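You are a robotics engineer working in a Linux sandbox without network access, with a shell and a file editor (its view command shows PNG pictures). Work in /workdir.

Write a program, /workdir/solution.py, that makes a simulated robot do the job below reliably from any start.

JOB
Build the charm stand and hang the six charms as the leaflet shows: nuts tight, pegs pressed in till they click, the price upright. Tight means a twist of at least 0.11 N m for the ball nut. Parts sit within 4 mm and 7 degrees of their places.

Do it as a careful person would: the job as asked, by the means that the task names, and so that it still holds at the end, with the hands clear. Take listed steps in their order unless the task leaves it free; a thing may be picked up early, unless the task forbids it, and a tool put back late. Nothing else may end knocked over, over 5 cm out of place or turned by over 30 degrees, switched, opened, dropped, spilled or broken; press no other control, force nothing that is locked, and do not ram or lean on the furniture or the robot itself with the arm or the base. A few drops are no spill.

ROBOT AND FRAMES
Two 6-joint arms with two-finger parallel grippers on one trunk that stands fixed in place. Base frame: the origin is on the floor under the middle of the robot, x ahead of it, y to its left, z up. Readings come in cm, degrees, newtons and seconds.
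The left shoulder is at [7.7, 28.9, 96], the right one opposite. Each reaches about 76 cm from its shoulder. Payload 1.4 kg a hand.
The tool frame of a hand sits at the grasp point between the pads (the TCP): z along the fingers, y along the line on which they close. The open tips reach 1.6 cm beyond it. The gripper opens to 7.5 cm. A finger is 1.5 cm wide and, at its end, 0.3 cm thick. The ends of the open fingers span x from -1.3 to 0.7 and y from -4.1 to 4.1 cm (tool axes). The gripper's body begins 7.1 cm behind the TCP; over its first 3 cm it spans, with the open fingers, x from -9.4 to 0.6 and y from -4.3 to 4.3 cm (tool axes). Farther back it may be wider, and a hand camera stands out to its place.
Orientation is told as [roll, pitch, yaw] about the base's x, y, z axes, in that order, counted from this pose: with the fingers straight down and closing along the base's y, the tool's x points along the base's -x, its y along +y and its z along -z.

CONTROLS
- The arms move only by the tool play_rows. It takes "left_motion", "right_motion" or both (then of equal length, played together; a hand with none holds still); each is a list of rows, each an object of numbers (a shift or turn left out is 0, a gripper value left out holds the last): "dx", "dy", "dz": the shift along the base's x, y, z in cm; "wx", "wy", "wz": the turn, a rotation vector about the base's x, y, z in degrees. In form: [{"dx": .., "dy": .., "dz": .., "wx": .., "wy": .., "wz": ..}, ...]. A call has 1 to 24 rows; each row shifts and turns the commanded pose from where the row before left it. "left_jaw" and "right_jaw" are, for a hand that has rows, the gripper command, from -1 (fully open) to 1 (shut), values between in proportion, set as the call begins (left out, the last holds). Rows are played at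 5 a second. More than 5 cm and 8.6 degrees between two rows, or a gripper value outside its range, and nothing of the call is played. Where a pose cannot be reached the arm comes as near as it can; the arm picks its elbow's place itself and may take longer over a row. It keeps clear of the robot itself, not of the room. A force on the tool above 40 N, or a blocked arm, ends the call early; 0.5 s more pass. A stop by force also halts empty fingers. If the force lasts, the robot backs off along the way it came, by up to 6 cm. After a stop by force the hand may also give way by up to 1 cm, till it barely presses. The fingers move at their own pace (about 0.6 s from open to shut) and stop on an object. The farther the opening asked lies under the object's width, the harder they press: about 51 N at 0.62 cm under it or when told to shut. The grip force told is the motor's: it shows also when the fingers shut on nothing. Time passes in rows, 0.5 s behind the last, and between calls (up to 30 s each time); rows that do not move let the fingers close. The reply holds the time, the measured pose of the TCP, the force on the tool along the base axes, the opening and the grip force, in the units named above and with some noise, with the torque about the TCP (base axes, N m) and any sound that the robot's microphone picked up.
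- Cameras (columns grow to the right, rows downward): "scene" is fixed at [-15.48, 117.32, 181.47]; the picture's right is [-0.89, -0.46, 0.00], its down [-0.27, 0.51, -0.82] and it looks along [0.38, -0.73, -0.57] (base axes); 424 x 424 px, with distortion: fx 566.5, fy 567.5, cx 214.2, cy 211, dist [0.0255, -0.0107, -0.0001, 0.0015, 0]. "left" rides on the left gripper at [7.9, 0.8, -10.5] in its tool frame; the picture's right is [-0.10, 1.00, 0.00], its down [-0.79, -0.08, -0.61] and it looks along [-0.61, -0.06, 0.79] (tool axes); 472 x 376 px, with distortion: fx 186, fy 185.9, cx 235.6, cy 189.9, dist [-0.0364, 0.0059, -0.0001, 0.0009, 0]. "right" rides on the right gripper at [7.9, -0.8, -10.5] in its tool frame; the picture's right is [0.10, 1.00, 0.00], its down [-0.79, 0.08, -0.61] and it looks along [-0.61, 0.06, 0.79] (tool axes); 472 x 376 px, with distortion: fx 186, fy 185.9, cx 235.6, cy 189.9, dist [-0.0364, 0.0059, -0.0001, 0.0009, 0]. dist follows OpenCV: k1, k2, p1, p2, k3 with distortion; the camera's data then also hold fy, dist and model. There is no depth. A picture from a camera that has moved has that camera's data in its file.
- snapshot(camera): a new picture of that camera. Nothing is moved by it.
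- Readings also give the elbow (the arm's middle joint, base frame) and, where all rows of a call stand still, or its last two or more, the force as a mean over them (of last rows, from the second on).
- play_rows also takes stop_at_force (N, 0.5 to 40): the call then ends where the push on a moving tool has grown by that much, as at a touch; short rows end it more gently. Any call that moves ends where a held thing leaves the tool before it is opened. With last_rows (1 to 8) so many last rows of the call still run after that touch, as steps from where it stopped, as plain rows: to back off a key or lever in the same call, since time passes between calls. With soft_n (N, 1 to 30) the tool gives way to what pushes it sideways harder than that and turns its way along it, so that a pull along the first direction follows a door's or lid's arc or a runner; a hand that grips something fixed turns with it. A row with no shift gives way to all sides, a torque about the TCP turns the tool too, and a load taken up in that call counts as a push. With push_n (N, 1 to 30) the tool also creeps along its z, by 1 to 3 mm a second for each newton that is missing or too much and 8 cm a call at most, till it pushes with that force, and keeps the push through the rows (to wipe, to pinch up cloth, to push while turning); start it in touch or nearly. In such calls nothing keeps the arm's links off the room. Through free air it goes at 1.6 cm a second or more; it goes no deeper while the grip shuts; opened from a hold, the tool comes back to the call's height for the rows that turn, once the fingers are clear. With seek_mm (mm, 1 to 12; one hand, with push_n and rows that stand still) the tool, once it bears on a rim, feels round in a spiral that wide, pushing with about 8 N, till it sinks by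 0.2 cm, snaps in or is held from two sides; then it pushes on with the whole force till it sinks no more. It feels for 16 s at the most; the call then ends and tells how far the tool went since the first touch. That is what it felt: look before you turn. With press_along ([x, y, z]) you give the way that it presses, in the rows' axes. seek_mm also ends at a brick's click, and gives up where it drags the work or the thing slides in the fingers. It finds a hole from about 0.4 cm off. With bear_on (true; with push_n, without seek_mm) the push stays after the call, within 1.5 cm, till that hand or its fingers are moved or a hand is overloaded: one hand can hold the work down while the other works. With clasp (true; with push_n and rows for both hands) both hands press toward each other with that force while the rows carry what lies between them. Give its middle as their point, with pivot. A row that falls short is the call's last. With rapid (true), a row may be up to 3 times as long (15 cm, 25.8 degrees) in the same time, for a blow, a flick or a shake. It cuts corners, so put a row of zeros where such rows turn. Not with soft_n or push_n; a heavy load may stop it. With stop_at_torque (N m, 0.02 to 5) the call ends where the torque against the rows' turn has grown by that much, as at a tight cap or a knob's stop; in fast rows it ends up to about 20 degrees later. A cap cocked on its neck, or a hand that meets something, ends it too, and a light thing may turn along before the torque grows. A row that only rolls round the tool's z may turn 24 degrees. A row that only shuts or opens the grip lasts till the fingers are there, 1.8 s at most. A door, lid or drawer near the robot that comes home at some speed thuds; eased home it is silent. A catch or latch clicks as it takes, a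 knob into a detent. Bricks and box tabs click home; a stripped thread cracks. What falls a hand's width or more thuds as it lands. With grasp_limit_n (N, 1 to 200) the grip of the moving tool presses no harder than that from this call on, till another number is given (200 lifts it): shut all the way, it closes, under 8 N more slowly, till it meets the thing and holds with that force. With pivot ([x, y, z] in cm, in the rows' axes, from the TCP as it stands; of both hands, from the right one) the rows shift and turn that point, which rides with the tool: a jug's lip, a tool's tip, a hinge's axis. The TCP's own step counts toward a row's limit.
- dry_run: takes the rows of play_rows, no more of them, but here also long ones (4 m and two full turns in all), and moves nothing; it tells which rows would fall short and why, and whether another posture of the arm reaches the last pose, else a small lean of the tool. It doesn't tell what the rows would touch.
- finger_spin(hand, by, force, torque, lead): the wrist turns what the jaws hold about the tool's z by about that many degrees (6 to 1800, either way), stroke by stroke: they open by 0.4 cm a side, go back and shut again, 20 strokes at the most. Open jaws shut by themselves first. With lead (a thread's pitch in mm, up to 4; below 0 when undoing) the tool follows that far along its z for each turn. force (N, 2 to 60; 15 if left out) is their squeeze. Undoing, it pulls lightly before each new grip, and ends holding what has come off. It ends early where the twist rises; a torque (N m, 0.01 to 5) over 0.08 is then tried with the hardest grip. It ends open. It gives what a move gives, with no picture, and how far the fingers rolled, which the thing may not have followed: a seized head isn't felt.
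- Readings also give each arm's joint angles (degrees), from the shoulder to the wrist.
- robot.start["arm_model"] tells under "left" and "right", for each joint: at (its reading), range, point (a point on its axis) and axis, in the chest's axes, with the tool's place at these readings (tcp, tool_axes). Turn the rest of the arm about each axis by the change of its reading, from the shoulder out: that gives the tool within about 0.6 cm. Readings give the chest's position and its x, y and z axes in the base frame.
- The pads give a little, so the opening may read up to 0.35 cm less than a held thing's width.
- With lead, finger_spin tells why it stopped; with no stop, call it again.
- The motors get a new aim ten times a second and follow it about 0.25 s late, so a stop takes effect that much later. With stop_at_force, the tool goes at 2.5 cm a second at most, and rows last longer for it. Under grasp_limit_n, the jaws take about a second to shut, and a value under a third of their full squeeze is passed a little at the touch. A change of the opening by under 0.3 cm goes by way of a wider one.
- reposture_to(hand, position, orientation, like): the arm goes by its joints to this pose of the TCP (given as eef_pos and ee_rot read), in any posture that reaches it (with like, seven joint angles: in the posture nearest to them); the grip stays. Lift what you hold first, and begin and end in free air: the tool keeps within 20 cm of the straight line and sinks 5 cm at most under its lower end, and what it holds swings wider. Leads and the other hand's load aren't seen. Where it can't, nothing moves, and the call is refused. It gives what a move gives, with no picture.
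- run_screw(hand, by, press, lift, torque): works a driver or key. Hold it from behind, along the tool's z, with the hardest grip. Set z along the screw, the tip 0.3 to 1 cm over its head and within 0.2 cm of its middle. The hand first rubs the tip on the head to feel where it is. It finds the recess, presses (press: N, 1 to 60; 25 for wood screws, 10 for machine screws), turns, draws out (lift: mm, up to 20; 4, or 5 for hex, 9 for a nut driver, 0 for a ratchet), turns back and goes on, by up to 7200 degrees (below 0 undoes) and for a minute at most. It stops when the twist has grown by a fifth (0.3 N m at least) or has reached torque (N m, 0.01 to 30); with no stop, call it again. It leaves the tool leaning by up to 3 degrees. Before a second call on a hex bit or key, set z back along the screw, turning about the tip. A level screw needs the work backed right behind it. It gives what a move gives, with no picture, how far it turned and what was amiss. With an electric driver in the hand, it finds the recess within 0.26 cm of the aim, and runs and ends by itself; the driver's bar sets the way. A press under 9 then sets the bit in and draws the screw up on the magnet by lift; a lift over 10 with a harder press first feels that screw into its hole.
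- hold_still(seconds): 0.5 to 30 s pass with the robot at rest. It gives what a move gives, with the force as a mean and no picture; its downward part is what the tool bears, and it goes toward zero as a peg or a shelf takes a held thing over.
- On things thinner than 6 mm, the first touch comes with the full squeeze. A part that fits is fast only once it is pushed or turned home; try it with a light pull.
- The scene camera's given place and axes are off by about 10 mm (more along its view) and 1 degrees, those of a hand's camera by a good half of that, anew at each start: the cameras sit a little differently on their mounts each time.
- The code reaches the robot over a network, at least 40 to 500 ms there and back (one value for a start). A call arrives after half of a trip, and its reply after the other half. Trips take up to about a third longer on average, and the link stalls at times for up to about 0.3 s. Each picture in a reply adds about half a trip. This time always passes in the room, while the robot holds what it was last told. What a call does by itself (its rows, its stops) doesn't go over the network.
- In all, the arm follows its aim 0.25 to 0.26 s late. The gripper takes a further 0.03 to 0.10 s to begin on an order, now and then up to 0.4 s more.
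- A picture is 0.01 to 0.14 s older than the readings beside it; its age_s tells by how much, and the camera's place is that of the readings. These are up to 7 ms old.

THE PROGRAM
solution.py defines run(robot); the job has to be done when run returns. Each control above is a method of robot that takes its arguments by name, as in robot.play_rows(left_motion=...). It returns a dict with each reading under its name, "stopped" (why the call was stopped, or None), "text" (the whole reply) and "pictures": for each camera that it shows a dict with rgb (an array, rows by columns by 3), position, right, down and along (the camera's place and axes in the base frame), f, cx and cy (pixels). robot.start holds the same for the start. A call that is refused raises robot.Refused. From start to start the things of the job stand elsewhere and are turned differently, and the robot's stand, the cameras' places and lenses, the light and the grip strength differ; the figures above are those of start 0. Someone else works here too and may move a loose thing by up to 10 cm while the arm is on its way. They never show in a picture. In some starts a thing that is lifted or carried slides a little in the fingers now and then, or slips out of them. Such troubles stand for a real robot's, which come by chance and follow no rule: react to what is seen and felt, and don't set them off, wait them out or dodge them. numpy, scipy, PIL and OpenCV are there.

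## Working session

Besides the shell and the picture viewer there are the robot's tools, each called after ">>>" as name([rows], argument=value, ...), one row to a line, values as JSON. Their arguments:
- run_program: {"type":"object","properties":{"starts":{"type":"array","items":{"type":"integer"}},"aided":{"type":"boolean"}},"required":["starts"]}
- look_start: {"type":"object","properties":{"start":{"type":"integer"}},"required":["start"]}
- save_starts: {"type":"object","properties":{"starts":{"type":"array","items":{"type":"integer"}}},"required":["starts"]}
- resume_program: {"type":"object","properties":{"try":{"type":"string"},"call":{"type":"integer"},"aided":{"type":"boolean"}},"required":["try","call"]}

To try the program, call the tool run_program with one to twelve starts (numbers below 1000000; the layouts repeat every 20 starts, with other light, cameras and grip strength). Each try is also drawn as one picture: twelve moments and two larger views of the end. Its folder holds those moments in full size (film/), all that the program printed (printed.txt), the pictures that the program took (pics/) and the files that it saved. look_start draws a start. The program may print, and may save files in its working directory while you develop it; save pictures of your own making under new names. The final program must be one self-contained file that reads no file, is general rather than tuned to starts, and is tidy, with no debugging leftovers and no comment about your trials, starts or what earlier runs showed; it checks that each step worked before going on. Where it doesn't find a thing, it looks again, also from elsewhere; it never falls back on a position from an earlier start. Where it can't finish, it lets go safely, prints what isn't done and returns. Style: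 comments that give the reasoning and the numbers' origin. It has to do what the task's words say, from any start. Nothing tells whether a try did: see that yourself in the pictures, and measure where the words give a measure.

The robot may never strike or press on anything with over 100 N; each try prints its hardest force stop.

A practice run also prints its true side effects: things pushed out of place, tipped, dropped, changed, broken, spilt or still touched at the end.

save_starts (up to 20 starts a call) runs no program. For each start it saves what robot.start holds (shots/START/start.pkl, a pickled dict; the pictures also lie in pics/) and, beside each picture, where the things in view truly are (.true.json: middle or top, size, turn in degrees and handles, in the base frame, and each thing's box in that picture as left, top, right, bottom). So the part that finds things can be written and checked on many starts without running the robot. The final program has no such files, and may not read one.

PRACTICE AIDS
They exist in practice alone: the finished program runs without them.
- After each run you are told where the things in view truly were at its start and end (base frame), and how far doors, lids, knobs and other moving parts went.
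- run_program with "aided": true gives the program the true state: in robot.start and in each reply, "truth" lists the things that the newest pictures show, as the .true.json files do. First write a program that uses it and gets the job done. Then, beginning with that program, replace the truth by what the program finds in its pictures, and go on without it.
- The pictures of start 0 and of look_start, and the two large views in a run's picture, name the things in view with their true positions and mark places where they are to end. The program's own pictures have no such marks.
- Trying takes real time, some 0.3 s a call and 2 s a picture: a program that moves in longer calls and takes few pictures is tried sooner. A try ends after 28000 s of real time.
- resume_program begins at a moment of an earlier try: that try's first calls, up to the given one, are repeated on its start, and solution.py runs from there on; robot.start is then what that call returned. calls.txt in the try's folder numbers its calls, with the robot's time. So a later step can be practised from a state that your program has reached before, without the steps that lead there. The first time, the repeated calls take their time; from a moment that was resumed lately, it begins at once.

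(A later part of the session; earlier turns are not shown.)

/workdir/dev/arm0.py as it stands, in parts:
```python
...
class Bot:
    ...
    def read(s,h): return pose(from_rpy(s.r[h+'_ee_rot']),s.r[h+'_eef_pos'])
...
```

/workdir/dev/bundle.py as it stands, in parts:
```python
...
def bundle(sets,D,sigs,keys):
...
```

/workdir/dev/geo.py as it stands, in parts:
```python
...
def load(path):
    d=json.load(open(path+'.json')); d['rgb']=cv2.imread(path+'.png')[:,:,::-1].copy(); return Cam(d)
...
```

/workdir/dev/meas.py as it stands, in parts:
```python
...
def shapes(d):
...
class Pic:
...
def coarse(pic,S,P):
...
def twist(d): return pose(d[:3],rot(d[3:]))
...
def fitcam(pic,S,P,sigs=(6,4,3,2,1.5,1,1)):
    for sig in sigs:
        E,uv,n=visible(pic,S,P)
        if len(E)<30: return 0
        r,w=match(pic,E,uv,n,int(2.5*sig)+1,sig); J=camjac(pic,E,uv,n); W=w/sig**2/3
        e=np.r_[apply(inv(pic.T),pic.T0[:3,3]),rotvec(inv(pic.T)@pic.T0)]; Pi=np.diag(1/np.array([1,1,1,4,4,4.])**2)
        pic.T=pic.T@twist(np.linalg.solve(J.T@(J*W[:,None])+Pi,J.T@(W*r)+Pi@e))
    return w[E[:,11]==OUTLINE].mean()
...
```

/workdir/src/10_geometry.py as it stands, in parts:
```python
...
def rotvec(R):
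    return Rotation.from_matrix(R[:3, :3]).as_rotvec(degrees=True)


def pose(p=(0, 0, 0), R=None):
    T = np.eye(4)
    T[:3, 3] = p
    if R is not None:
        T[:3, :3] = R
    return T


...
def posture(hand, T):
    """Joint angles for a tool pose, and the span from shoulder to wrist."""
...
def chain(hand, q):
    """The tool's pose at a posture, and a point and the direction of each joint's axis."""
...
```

View /workdir/v/a.png

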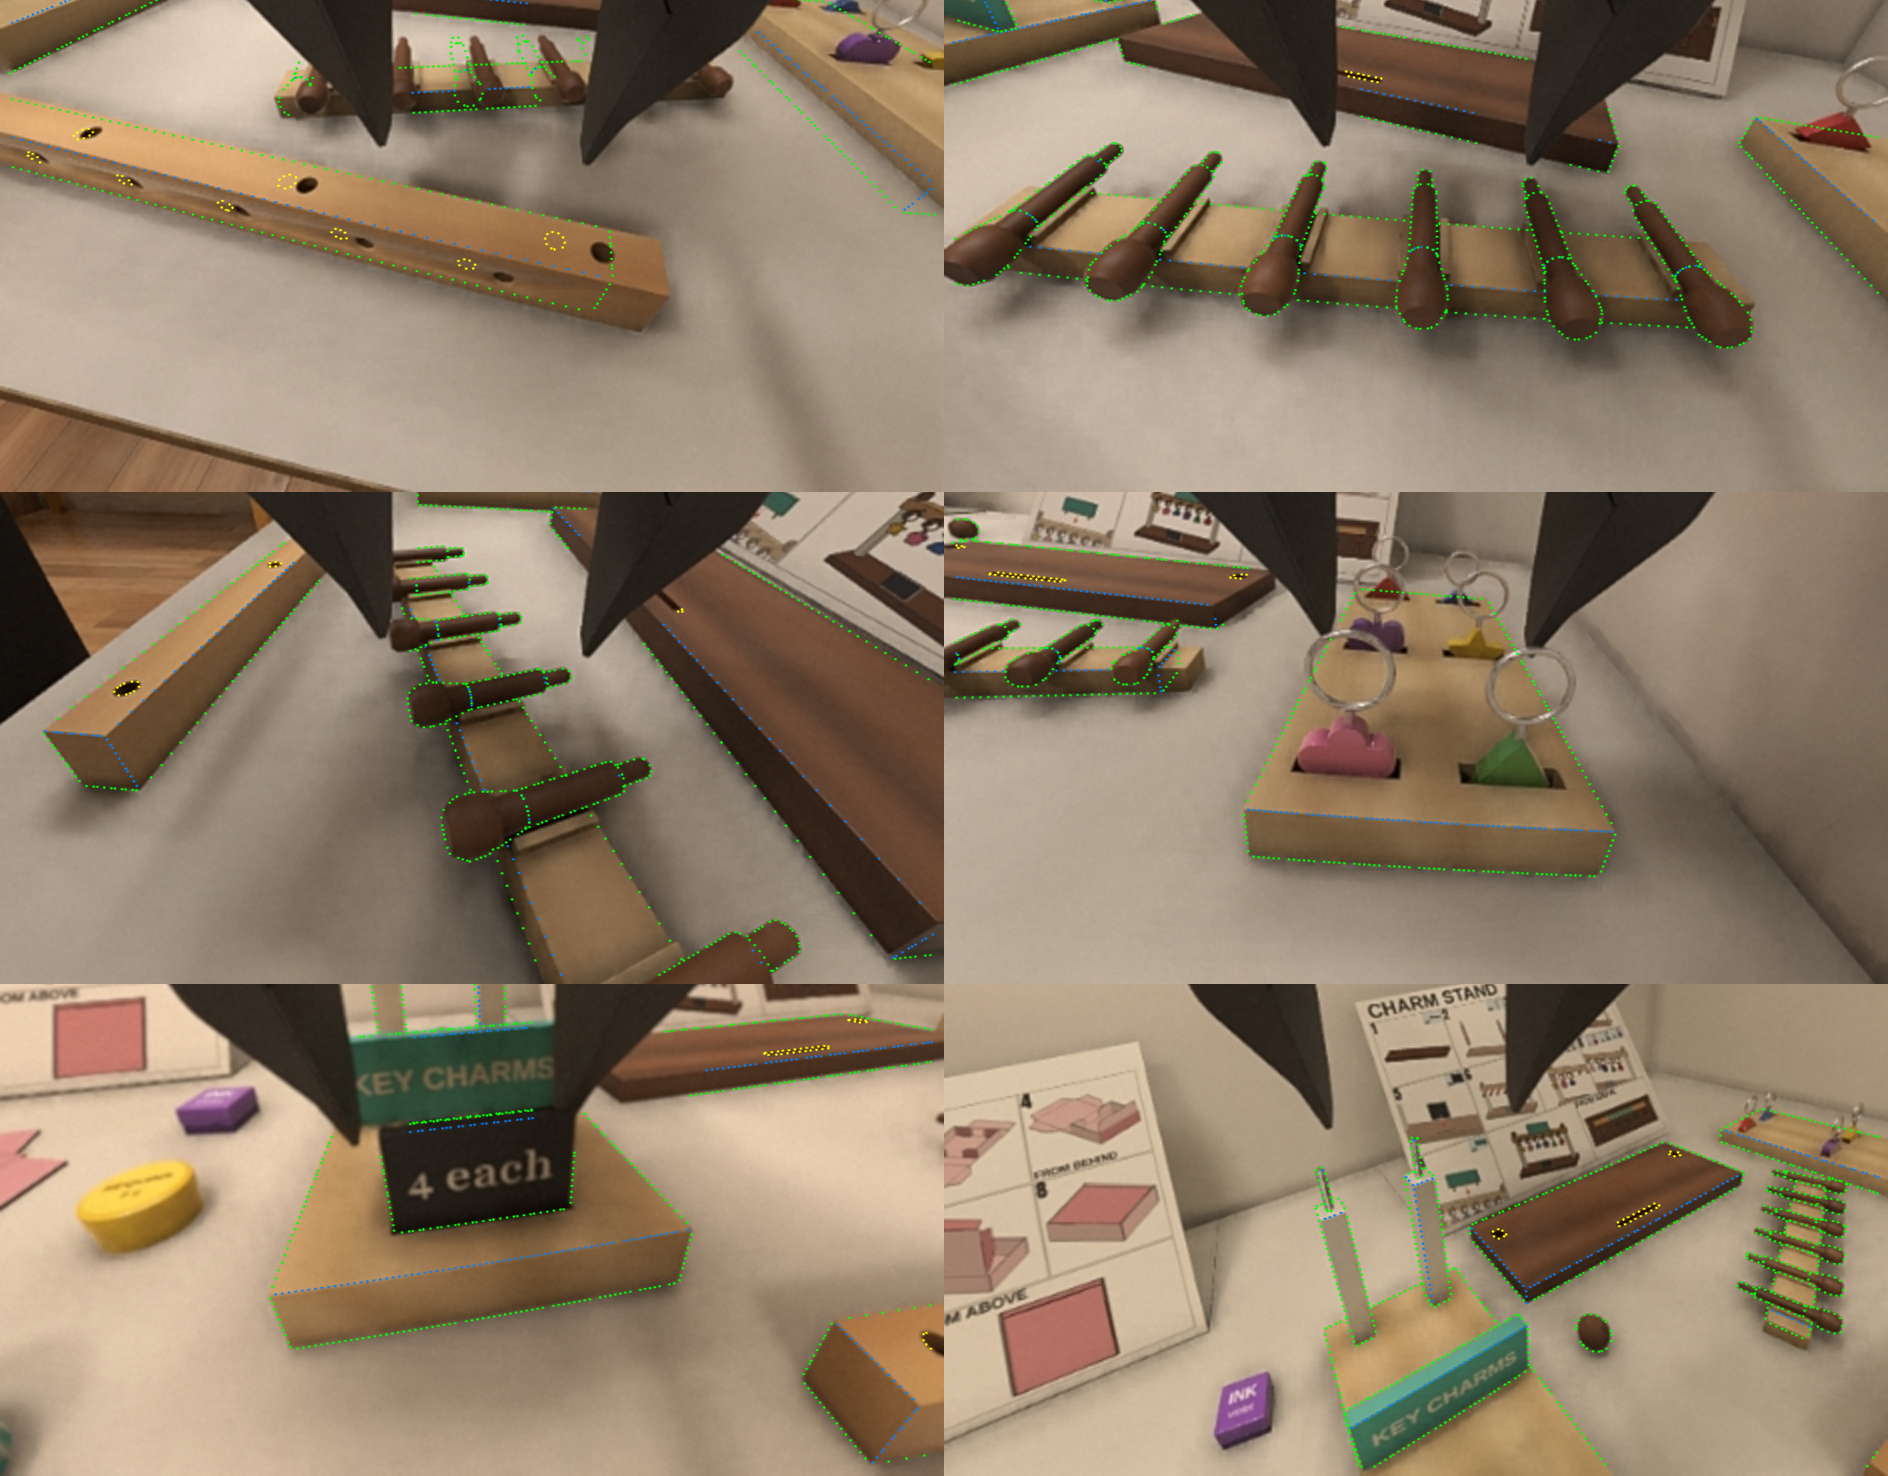

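```bash
cd /workdir; cat > /tmp/b.py <<'E'
import os; os.environ['OPENBLAS_NUM_THREADS']='1'
__name__='x'; exec(open('/workdir/dev/bundle.py').read())
import __main__; __main__.Pic=Pic; Pic.__module__='__main__'
sets,D=pickle.load(open('/tmp/bundle.pkl','rb'))
D.update(gl=24.4,gp=4.2,hx=2.2,kh=2.4,pl=12.5,kx1=18.5,ch=2.,cl=22,cw=11,cx=0,h0=3.1,h1=3.9)
sets[-1][0].pop(0)
for s in sets: s[2]['pegs']=s[2]['pegs']@pose([0,-.35,0])
S=shapes(D)
for pics,P,_ in sets[3:-1]:
    for p in pics: p.T=p.T0.copy(); coarse(p,S,P); fitcam(p,S,P)
bundle(sets,D,(4,3,2,1.5,1,1),[k for k in D if k not in('kh','cx','kx0','hb','pz0')])
pickle.dump((sets,D),open('/workdir/dev/bundle.pkl','wb'))
E
time python3 /tmp/b.py
cat > /tmp/c.py <<'E'
import os; os.environ['OPENBLAS_NUM_THREADS']='1'
__name__='x'; exec(open('/workdir/dev/bundle.py').read())
import __main__; __main__.Pic=Pic; Pic.__module__='__main__'
from scipy.optimize import least_squares
sets,D=pickle.load(open('/workdir/dev/bundle.pkl','rb'))
def grav(h,q):
    T,p,a=chain(h,q); # rough masses: upper, fore, wrist, hand
    ms=[(1.47,(p[1]+p[2])/2,1),(1.0,(p[2]+p[3])/2,2),(.47,p[3]*.3+p[4]*.7,3),(.4,p[4],4),(.7,p[4]+7*T[:3,2],5)]
    return np.array([sum(m*9.81*np.cross(c-p[j],-Z)@a[j]/100 for m,c,k in ms if k>=j) for j in range(6)])
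for mode in ('off','off+g'):
 print(mode)
 for pics,P,_ in sets[:-1]:
  for h in HANDS:
    ps=[p for p in pics if p.hand==h and p.q>.62]
    if len(ps)<7: continue
    Tr=[pose(p.r[h+'_eef_pos'],Rotation.from_euler('xyz',p.r[h+'_ee_rot'],degrees=True).as_matrix()@DOWN) for p in ps]
    M=inv(Tr[0])@ps[0].T0; qs=[posture(h,T)[0] for T in Tr]; gs=[grav(h,q) for q in qs]
    def res(x,raw=False):
        o=[]
        for p,q,g in zip(ps,qs,gs):
            dq=x[:6]+(x[12:18]*g if mode!='off' else 0)
            E=inv(chain(h,q+dq)[0]@M@twist(x[6:12]))@p.T; o.append(np.r_[E[:3,3],rotvec(E)])
        o=np.array(o)
        return o if raw else np.r_[(o/[.1,.1,.1,.2,.2,.2]).ravel(),x[:6]/3,x[6:9]/.4,x[9:12]/.5,x[12:]/[1,.2,.2,1,1,1]]
    x=least_squares(res,np.zeros(18),loss='soft_l1').x
    print(ps[0].st,h[0],len(ps),'off',x[:6].round(1),'mount',x[6:12].round(1),'k',x[13:17] if mode!='off' else '','rms',np.sqrt((res(x,1)**2).mean(0)))
print(gs[0],gs[3])
E
python3 /tmp/c.py
```

```text
4 q 0.864
3 q 0.855
2 q 0.834
1.5 q 0.816
1 q 0.779
1 q 0.782
{'hx': 2.19, 'hy': 14.21, 'hs': 1.23, 'sx': -3.43, 'sw': 0.61, 'sl': 6.13, 'ry': 14.21, 'rr': 0.32, 'dy': 4.6, 'dr': 0.31, 'pp': 4.6, 'pr': 0.29, 'pz': 1.32, 'kx1': 18.51, 'kw': 12.81, 'pl': 12.51, 'ch': 1.96, 'cl': 21.98, 'cw': 10.99, 'gh': 1.35, 'gl': 24.94, 'gw': 2.47, 'gx': -0.34, 'gp': 4.19, 'p0': 1.15, 'pin': 0.28, 'sh': 0.43, 'h0': 2.71, 'h1': 4.15, 'h2': 4.48, 'h3': 0.47, 'pgz': 1.86, 'st': 0.28}
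off
0 l 10 off [-0.1  0.2 -0.3  1.  -0.   0.4] mount [-0.3  0.3  0.4  0.1 -0.5 -0.2] k  rms [0.06 0.02 0.04 0.11 0.12 0.09]
0 r 11 off [ 0.   0.4 -0.4  1.3  1.2  0.9] mount [-0.2 -0.7 -0.1 -0.6 -0.   0.1] k  rms [0.15 0.15 0.08 0.17 0.26 0.23]
4 l 10 off [-0.6  1.  -0.6  2.2  0.1  1.7] mount [ 0.4  0.1  0.6 -0.2  0.  -0.2] k  rms [0.11 0.09 0.06 0.19 0.18 0.12]
4 r 11 off [-0.4  1.  -1.3  2.6 -0.8 -1.6] mount [ 0.6 -0.1  0.8 -0.5  0.3  0. ] k  rms [0.15 0.19 0.1  0.11 0.22 0.15]
9 l 9 off [-0.1 -0.3  0.7 -1.2  0.   0.7] mount [ 0.1 -0.2 -1.9 -0.4  0.2  0.1] k  rms [0.13 0.12 0.1  0.21 0.2  0.2 ]
9 r 9 off [ 0.4 -1.8  1.7 -3.  -0.4 -4.6] mount [ 0.3  0.5 -0.9  0.5 -0.2 -0.5] k  rms [0.26 0.23 0.16 0.2  0.22 0.23]
12 l 10 off [ 0.  -1.3  1.4 -2.4 -0.5  0.1] mount [-0.3  0.7 -1.  -0.2  0.2  0.3] k  rms [0.13 0.25 0.09 0.11 0.14 0.17]
12 r 8 off [-1.1  1.4 -1.8  3.2 -0.9 -5.3] mount [-0.  -0.3  1.2 -0.6  0.8  0.3] k  rms [0.41 0.22 0.13 0.24 0.17 0.12]
2 l 7 off [-0.   1.  -1.   4.1  0.1 -3.5] mount [-0.5  0.1 -0.  -0.8 -0.3  0. ] k  rms [0.15 0.25 0.03 0.14 0.07 0.16]
2 r 10 off [-0.  -0.4  0.9 -1.   0.1  4.5] mount [-0.6  0.4 -0.4 -1.  -0.1  0.1] k  rms [0.13 0.13 0.1  0.2  0.41 0.34]
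15 l 10 off [-0.6  0.9 -0.5  2.1 -1.  -1.9] mount [ 0.1 -0.1 -0.3  0.1  0.6  0.4] k  rms [0.11 0.2  0.08 0.17 0.16 0.12]
15 r 11 off [ 0.5  0.8 -1.   2.2  2.3 -3.3] mount [ 0.6  0.5  1.  -0.5  0.2 -0.1] k  rms [0.17 0.19 0.09 0.09 0.26 0.21]
11 l 10 off [ 0.6 -0.7  1.2 -1.3  2.   2.2] mount [-0.  -0.1 -0.1  0.1  0.6  0.3] k  rms [0.07 0.17 0.08 0.17 0.16 0.19]
11 r 11 off [ 0.2 -1.9  1.1 -4.3 -0.2 -1.5] mount [ 0.9 -0.9 -0.6 -0.3 -0.3 -0.7] k  rms [0.39 0.41 0.14 0.15 0.11 0.13]
5 l 10 off [ 0.   0.4 -0.4  1.3  0.6  0. ] mount [ 0.3 -0.1  0.4 -0.8  0.2  0. ] k  rms [0.07 0.09 0.08 0.16 0.09 0.14]
5 r 11 off [-0.7  0.3 -0.   1.1 -1.2 -3.8] mount [-0.  -0.5  0.2  0.3  0.1  0. ] k  rms [0.19 0.13 0.08 0.15 0.23 0.21]
off+g
0 l 10 off [-0.1 -0.  -0.6  1.  -0.1  0.4] mount [-0.4  0.2  0.4  0.1 -0.5 -0.2] k [0.03 0.06 0.03 0.16] rms [0.06 0.03 0.04 0.08 0.11 0.09]
0 r 11 off [ 0.1  0.2 -1.2  1.3  1.2  1. ] mount [-0.2 -0.7 -0.1 -0.6 -0.1  0.1] k [0.02 0.14 0.15 0.21] rms [0.16 0.14 0.08 0.13 0.25 0.2 ]
4 l 10 off [-0.6  0.4 -0.6  1.9  0.1  1.7] mount [ 0.4  0.1  0.7 -0.2 -0.  -0.2] k [ 0.06 -0.    0.51 -0.18] rms [0.11 0.08 0.04 0.11 0.17 0.1 ]
4 r 11 off [-0.4  1.5 -1.   2.6 -0.8 -1.6] mount [ 0.6 -0.1  0.7 -0.4  0.3  0. ] k [-0.07 -0.05 -0.37 -0.5 ] rms [0.15 0.17 0.07 0.12 0.23 0.18]
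9 l 9 off [-0.1 -0.9  0.8 -1.2  0.   0.7] mount [ 0.1 -0.3 -1.9 -0.3  0.2  0.1] k [ 0.06 -0.03  0.29  0.03] rms [0.13 0.11 0.08 0.15 0.19 0.2 ]
9 r 9 off [ 0.4 -2.5  2.3 -3.2 -0.5 -4.5] mount [ 0.3  0.6 -0.9  0.5 -0.3 -0.6] k [ 0.11 -0.07 -0.02  0.59] rms [0.25 0.15 0.16 0.12 0.21 0.19]
12 l 10 off [ 0.1 -2.   3.8 -2.6 -0.4  0.1] mount [-0.3  0.8 -1.  -0.2  0.2  0.3] k [ 0.09 -0.41  0.42  0.31] rms [0.12 0.16 0.07 0.09 0.15 0.16]
12 r 8 off [-1.1  1.5 -2.   3.1 -1.2 -5.4] mount [-0.  -0.4  1.3 -0.6  0.6  0.2] k [-0.01  0.01  0.44 -0.5 ] rms [0.41 0.21 0.13 0.28 0.15 0.11]
2 l 7 off [ 0.   0.6 -0.9  4.   0.2 -3.4] mount [-0.4  0.1  0.  -0.7 -0.3 -0. ] k [ 0.03  0.03 -0.04 -0.27] rms [0.16 0.27 0.03 0.07 0.07 0.16]
2 r 10 off [-0.  -1.1  1.  -1.1  0.1  4.5] mount [-0.6  0.4 -0.3 -1.1 -0.1  0.1] k [ 0.07 -0.    0.32  1.08] rms [0.13 0.11 0.11 0.07 0.38 0.31]
15 l 10 off [-0.6  0.8 -1.9  2.  -1.  -1.9] mount [ 0.1 -0.1 -0.2  0.2  0.5  0.3] k [ 0.01  0.23  0.09 -0.73] rms [0.11 0.19 0.08 0.13 0.14 0.11]
15 r 11 off [ 0.5  0.6 -1.8  2.   2.2 -3.4] mount [ 0.6  0.4  1.  -0.4  0.2 -0.1] k [ 0.02  0.15  0.28 -0.57] rms [0.17 0.19 0.09 0.06 0.24 0.19]
11 l 10 off [ 0.6 -1.6  1.7 -1.4  2.   2.2] mount [-0.  -0.1 -0.   0.2  0.6  0.3] k [ 0.09 -0.07  0.07 -0.29] rms [0.07 0.11 0.04 0.16 0.16 0.15]
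11 r 11 off [ 0.1 -2.7  1.2 -4.1 -0.5 -1.4] mount [ 0.9 -0.9 -0.6 -0.3 -0.5 -1. ] k [ 0.11  0.02 -0.17  0.55] rms [0.37 0.32 0.11 0.29 0.1  0.13]
5 l 10 off [ 0.   0.1 -0.7  1.2  0.6  0. ] mount [ 0.3 -0.2  0.5 -0.7  0.2  0. ] k [ 0.03  0.05  0.32 -0.45] rms [0.07 0.09 0.06 0.09 0.1  0.13]
5 r 11 off [-0.7  0.2 -0.1  1.  -1.2 -3.8] mount [-0.1 -0.5  0.3  0.2  0.1 -0. ] k [ 0.02 -0.01  0.4   0.34] rms [0.2  0.14 0.07 0.12 0.23 0.18]
[ 0.    3.38  5.56  0.6  -0.04  0.  ] [ 0.    8.43  5.72  0.99 -0.05 -0.  ]
real	1m19.462s
user	1m16.858s
sys	0m2.408s
```

```bash
cd /workdir; ls; ls dev src runs; wc -l dev/*.py src/*.py
```

```text
dev
pics
runs
shots
solution.py
src
start0
v
dev:
__pycache__
arm0.py
bundle.pkl
bundle.py
geo.py
k0.py
meas.py
mont.py

runs:
002_start1
003_start0
004_start14
005_start14
006_start1
006_start13
006_start14
006_start17
007_start0
007_start3
008_start0
008_start11
008_start12
008_start15
008_start2
008_start4
008_start5
008_start9

src:
10_geometry.py
20_shapes.py
   31 dev/arm0.py
   59 dev/bundle.py
   54 dev/geo.py
   16 dev/k0.py
  101 dev/meas.py
   17 dev/mont.py
  150 src/10_geometry.py
  122 src/20_shapes.py
  550 total
```

```bash
cd /workdir; cat src/10_geometry.py; cat src/20_shapes.py
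```

```text
import itertools
import math

import cv2
import numpy as np
from scipy.spatial import ConvexHull
from scipy.spatial.transform import Rotation

cv2.setNumThreads(1)

# ---------------------------------------------------------------- geometry
# Lengths are cm and angles degrees. A pose is a 4 x 4 matrix.

X, Y, Z = np.eye(3)
DOWN = np.diag([-1.0, 1.0, -1.0])  # the tool's axes at roll = pitch = yaw = 0
HANDS = ("left", "right")
SIDE = {"left": 1, "right": -1}
OTHER = {"left": "right", "right": "left"}
TABLE = 74.0  # height of the table top, triangulated with the hand cameras


def norm(v):
    return float(np.linalg.norm(v))


def unit(v):
    v = np.asarray(v, float)
    return v / np.maximum(np.linalg.norm(v, axis=-1, keepdims=True), 1e-12)


def rot(v):
    """The turn that a rotation vector stands for."""
    return cv2.Rodrigues(np.radians(np.asarray(v, float)))[0]


def rotvec(R):
    return Rotation.from_matrix(R[:3, :3]).as_rotvec(degrees=True)


def pose(p=(0, 0, 0), R=None):
    T = np.eye(4)
    T[:3, 3] = p
    if R is not None:
        T[:3, :3] = R
    return T


def inv(T):
    return pose(-T[:3, :3].T @ T[:3, 3], T[:3, :3].T)


def apply(T, P):
    return np.asarray(P, float) @ T[:3, :3].T + T[:3, 3]


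def shifted(T, d):
    return pose(T[:3, 3] + d, T[:3, :3])


def turned(T, w, about):
    """T turned by the rotation vector w round a point."""
    R = rot(w)
    return pose(R @ (T[:3, 3] - about) + about, R @ T[:3, :3])


def between(A, B, s):
    """The pose at the share s of the straight way from A to B."""
    w = rotvec(B[:3, :3] @ A[:3, :3].T)
    return pose(A[:3, 3] + s * (B[:3, 3] - A[:3, 3]), rot(s * w) @ A[:3, :3])


def gap(A, B):
    """Distance and angle between two poses."""
    return norm(A[:3, 3] - B[:3, 3]), norm(rotvec(A[:3, :3] @ B[:3, :3].T))


def heading(T):
    return math.degrees(math.atan2(T[1, 0] - T[0, 1], T[0, 0] + T[1, 1]))


def wrap(angle, period=360.0):
    return (angle + period / 2) % period - period / 2


def flat(x, y, yaw, z=TABLE):
    return pose([x, y, z], rot([0, 0, yaw]))


def tool(p, yaw=0.0, lean=0.0, roll=0.0):
    """A tool pose whose fingers lean from straight down towards the heading yaw."""
    return pose(p, rot([0, 0, yaw]) @ rot([0, -lean, 0]) @ DOWN @ rot([0, 0, roll]))


# ---------------------------------------------------------------- kinematics
# Link lengths and ranges are those of robot.start["arm_model"]. Its third joint
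# is a dummy and is left out, so a posture has six angles.

UPPER, FORE, BEND = 26.4, 25.224, 13.76  # the elbow is straight at a reading of BEND
WRIST, HAND, CRANK = 7.4, 16.63, 4.4     # the TCP lies CRANK beside the roll axis
JOINT_MIN = np.array([-148.0, -88, 2, -88, 2, -118])
JOINT_MAX = np.array([173.0, 118, 175, 88, 178, 118])


def arm_base(hand):
    return np.array([6.0, 30.0 * SIDE[hand], 96.0])


def posture(hand, T):
    """Joint angles for a tool pose, and the span from shoulder to wrist."""
    s = SIDE[hand]
    x, z = T[:3, 0], T[:3, 2]
    w = T[:3, 3] - HAND * z - CRANK * x - arm_base(hand)
    az = math.atan2(w[1], w[0])
    ca, sa = math.cos(az), math.sin(az)
    lean = math.atan2(z[0] * ca + z[1] * sa, -z[2])
    side = math.asin(max(-1.0, min(1.0, z[1] * ca - z[0] * sa)))
    r = math.hypot(w[0], w[1]) - 2.0 - WRIST * math.sin(lean)
    h = w[2] + WRIST * math.cos(lean)
    span = math.hypot(r, h)
    elbow = math.acos(max(-1.0, min(1.0, (span ** 2 - UPPER ** 2 - FORE ** 2) / (2 * UPPER * FORE))))
    shoulder = math.atan2(r, h) - math.atan2(FORE * math.sin(elbow), UPPER + FORE * math.cos(elbow))
    axis5 = (math.cos(lean) * ca, math.cos(lean) * sa, math.sin(lean))
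    roll = math.atan2(T[:3, 1] @ axis5, -(x @ axis5))
    az, shoulder, elbow, lean, side, roll = map(math.degrees, (az, shoulder, elbow, lean, side, roll))
    elbow += BEND
    return np.array([-s * az, shoulder, elbow, 180 - lean - shoulder - elbow, 90 + s * side, -s * roll]), span


def chain(hand, q):
    """The tool's pose at a posture, and a point and the direction of each joint's axis."""
    s = SIDE[hand]
    lean = 180 - q[1] - q[2] - q[3]
    a, b = math.radians(q[1]), math.radians(q[1] + q[2] - BEND)
    swing = rot([0, 0, -s * q[0]])
    out, across = swing[:, 0], swing[:, 1]
    leaned = swing @ rot([0, -lean, 0])
    R = leaned @ rot([s * (q[4] - 90), 0, 0]) @ DOWN @ rot([0, 0, -s * q[5]])
    shoulder = arm_base(hand) + 2.0 * out
    elbow = shoulder + UPPER * (math.sin(a) * out + math.cos(a) * Z)
    wrist = elbow + FORE * (math.sin(b) * out + math.cos(b) * Z)
    cross = wrist - WRIST * leaned[:, 2]
    T = pose(cross + HAND * R[:, 2] + CRANK * R[:, 0], R)
    points = np.array([arm_base(hand), shoulder, elbow, wrist, cross, cross])
    return T, points, np.array([-s * Z, across, across, across, s * leaned[:, 0], -s * R[:, 2]])


def jacobian(hand, q):
    """Shift (cm) and turn (degrees) of the tool, in base axes, per degree of each joint."""
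    T, points, axes = chain(hand, q)
    return np.vstack([np.radians(np.cross(axes, T[:3, 3] - points)).T, axes.T])


# ---------------------------------------------------------------- shapes

OUTLINE, CREASE, HOLE = 0, 1, 2  # kinds of edge


class Shape:
    """A part as its edges, for the pictures, and as convex solids, for hiding and collisions."""

    def __init__(self):
        self.sharp = np.zeros((0, 16))  # point, tangent, two face normals, length, material, hole?, weight
        self.lathes = []
        self.solids = []

    def _line(self, P, D, n1, n2, length, material, hole=False, weight=1.0):
        columns = [np.broadcast_to(v, P.shape) for v in (P, D, n1, n2)]
        extra = np.broadcast_to([length, material, hole, weight], (len(P), 4))
        self.sharp = np.vstack([self.sharp, np.hstack(columns + [extra])])

    def _straight(self, a, b, n1, n2, material, hole=False, weight=1.0):
        n = int(np.clip(norm(b - a) / 0.12, 2, 70))
        s = (np.arange(n)[:, None] + 1.0) / (n + 1)
        self._line(a + s * (b - a), unit(b - a), n1, n2, norm(b - a) / n, material, hole, weight)

    def solid(self, corners):
        corners = np.asarray(corners, float)
        planes = np.unique(ConvexHull(corners).equations.round(5), axis=0)
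        middle = (corners.min(0) + corners.max(0)) / 2
        self.solids.append((planes, middle, np.linalg.norm(corners - middle, axis=1).max()))
        return self

    def prism(self, outline, x0, x1, material, solid=True):
        """An outline of (y, z) points, anticlockwise, drawn out along x."""
        pts = np.array([[0.0, y, z] for y, z in outline])
        normals = unit(np.cross(np.roll(pts, -1, 0) - pts, X))
        for a, b, n, before in zip(pts, np.roll(pts, -1, 0), normals, np.roll(normals, 1, 0)):
            self._straight(a + x0 * X, b + x0 * X, n, -X, material)
            self._straight(a + x1 * X, b + x1 * X, n, X, material)
            if np.cross(before, n)[0] > 0:
                self._straight(a + x0 * X, a + x1 * X, before, n, material, weight=float(before @ n < 0.7))
        return self.solid(np.vstack([pts + x0 * X, pts + x1 * X])) if solid else self

    def box(self, lo, hi, material):
        corners = [(lo[1], lo[2]), (hi[1], lo[2]), (hi[1], hi[2]), (lo[1], hi[2])]
        return self.prism(corners, lo[0], hi[0], material)

    def slot(self, middle, dx, dy, material):
        """A rectangular opening in a top face."""
        m, a, b = np.asarray(middle, float), X * dx / 2, Y * dy / 2
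        for out, along in ((a, b), (-a, b), (b, a), (-b, a)):
            self._straight(m + out - along, m + out + along, Z, unit(out), material, True)
        return self

    def bore(self, middle, normal, radius, material):
        """A round opening in a face."""
        out, along = circle(normal, 20)
        self._line(middle + radius * out, along, normal, out, math.pi * radius / 10, material, True)
        return self

    def lathe(self, origin, axis, profile, material, weight=1.0):
        """A convex turned piece; the profile is (height, radius) points along the axis."""
        origin, profile = np.asarray(origin, float), np.asarray(profile, float)
        out, along = circle(axis, 28)
        steps = np.diff(profile, axis=0)
        slopes = np.vstack([[-1, 0], unit(steps[:, ::-1] * [-1, 1]), [1, 0]])
        for (h, r), a, b in zip(profile, slopes, slopes[1:]):
            self._line(origin + h * axis + r * out, along, a[0] * axis + a[1] * out, b[0] * axis + b[1] * out,
                       math.pi * r / 14, material, weight=weight * (a @ b < 0.5))
        rows = []
        for start, step, slope in zip(profile, steps, slopes[1:]):
            n = max(1, round(norm(step) / 0.12))
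            rows += [[*(start + step * (i + 0.5) / n), *slope, norm(step) / n] for i in range(n)]
        self.lathes.append((origin, axis, np.array(rows), material, weight))
        return self.solid(np.vstack([origin + h * axis + r * circle(axis, 8)[0] for h, r in profile]))

    def edges(self, eye):
        """Rows of point, tangent, outward direction, length, material and kind, as seen from eye."""
        S = self.sharp
        view = unit(eye - S[:, :3])
        a, b = (S[:, 6:9] * view).sum(1), (S[:, 9:12] * view).sum(1)
        hole = S[:, 14] > 0
        outline = ~hole & (a * b < 0)
        crease = ~hole & (np.minimum(a, b) > 0.12) & (S[:, 15] > 0)
        keep = outline | crease | (hole & (a > 0.15))
        out = np.where(hole[:, None], S[:, 9:12], np.where((a < b)[:, None], S[:, 6:9], S[:, 9:12]))
        out = np.where(outline[:, None], S[:, 6:9] * np.abs(b)[:, None] + S[:, 9:12] * np.abs(a)[:, None], out)
        kind = np.where(hole, HOLE, np.where(outline, OUTLINE, CREASE))
        found = [np.column_stack([S[:, :6], out, S[:, 12:14], kind])[keep]]
        for origin, axis, rows, material, _ in self.lathes:
            height = (eye - origin) @ axis
            u = eye - origin - height * axis
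            h, r, nh, nr, length = rows.T
            cos = (nr * r - nh * (height - h)) / np.maximum(nr * norm(u), 1e-9)
            seen = np.abs(cos) < 0.98
            u = unit(u)
            v = np.cross(axis, u)
            h, r, nh, nr, length, cos = (c[seen, None] for c in (h, r, nh, nr, length, cos))
            for sign in (1, -1):
                radial = cos * u + sign * np.sqrt(1 - cos ** 2) * v
                found.append(np.hstack([origin + h * axis + r * radial, nr * axis - nh * radial,
                                        nh * axis + nr * radial, length, 0 * h + material, 0 * h + OUTLINE]))
        return np.vstack(found)


def circle(axis, n):
    """n directions round an axis, and the tangents there."""
    u = unit(np.cross(axis, Y if abs(axis[1]) < 0.9 else X))
    v = np.cross(axis, u)
    t = np.arange(n)[:, None] * 2 * math.pi / n
    return np.cos(t) * u + np.sin(t) * v, np.cos(t) * v - np.sin(t) * u


def blocked(eye, P, planes, grow=0.0, short=0.15):
    """Which of the sight lines from eye to the points P pass through a convex solid."""
    way = P - eye
    slope = way @ planes[:, :3].T
    depth = planes[:, :3] @ eye + planes[:, 3] - grow
    t = -depth / np.where(np.abs(slope) < 1e-9, 1e-9, slope)
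    enter = np.where(slope <= -1e-9, t, 0.0).max(1)
    leave = np.where(slope > -1e-9, t, np.inf).min(1)
    return np.maximum(enter, 0) < np.minimum(leave, 1 - short / np.linalg.norm(way, axis=1))
```

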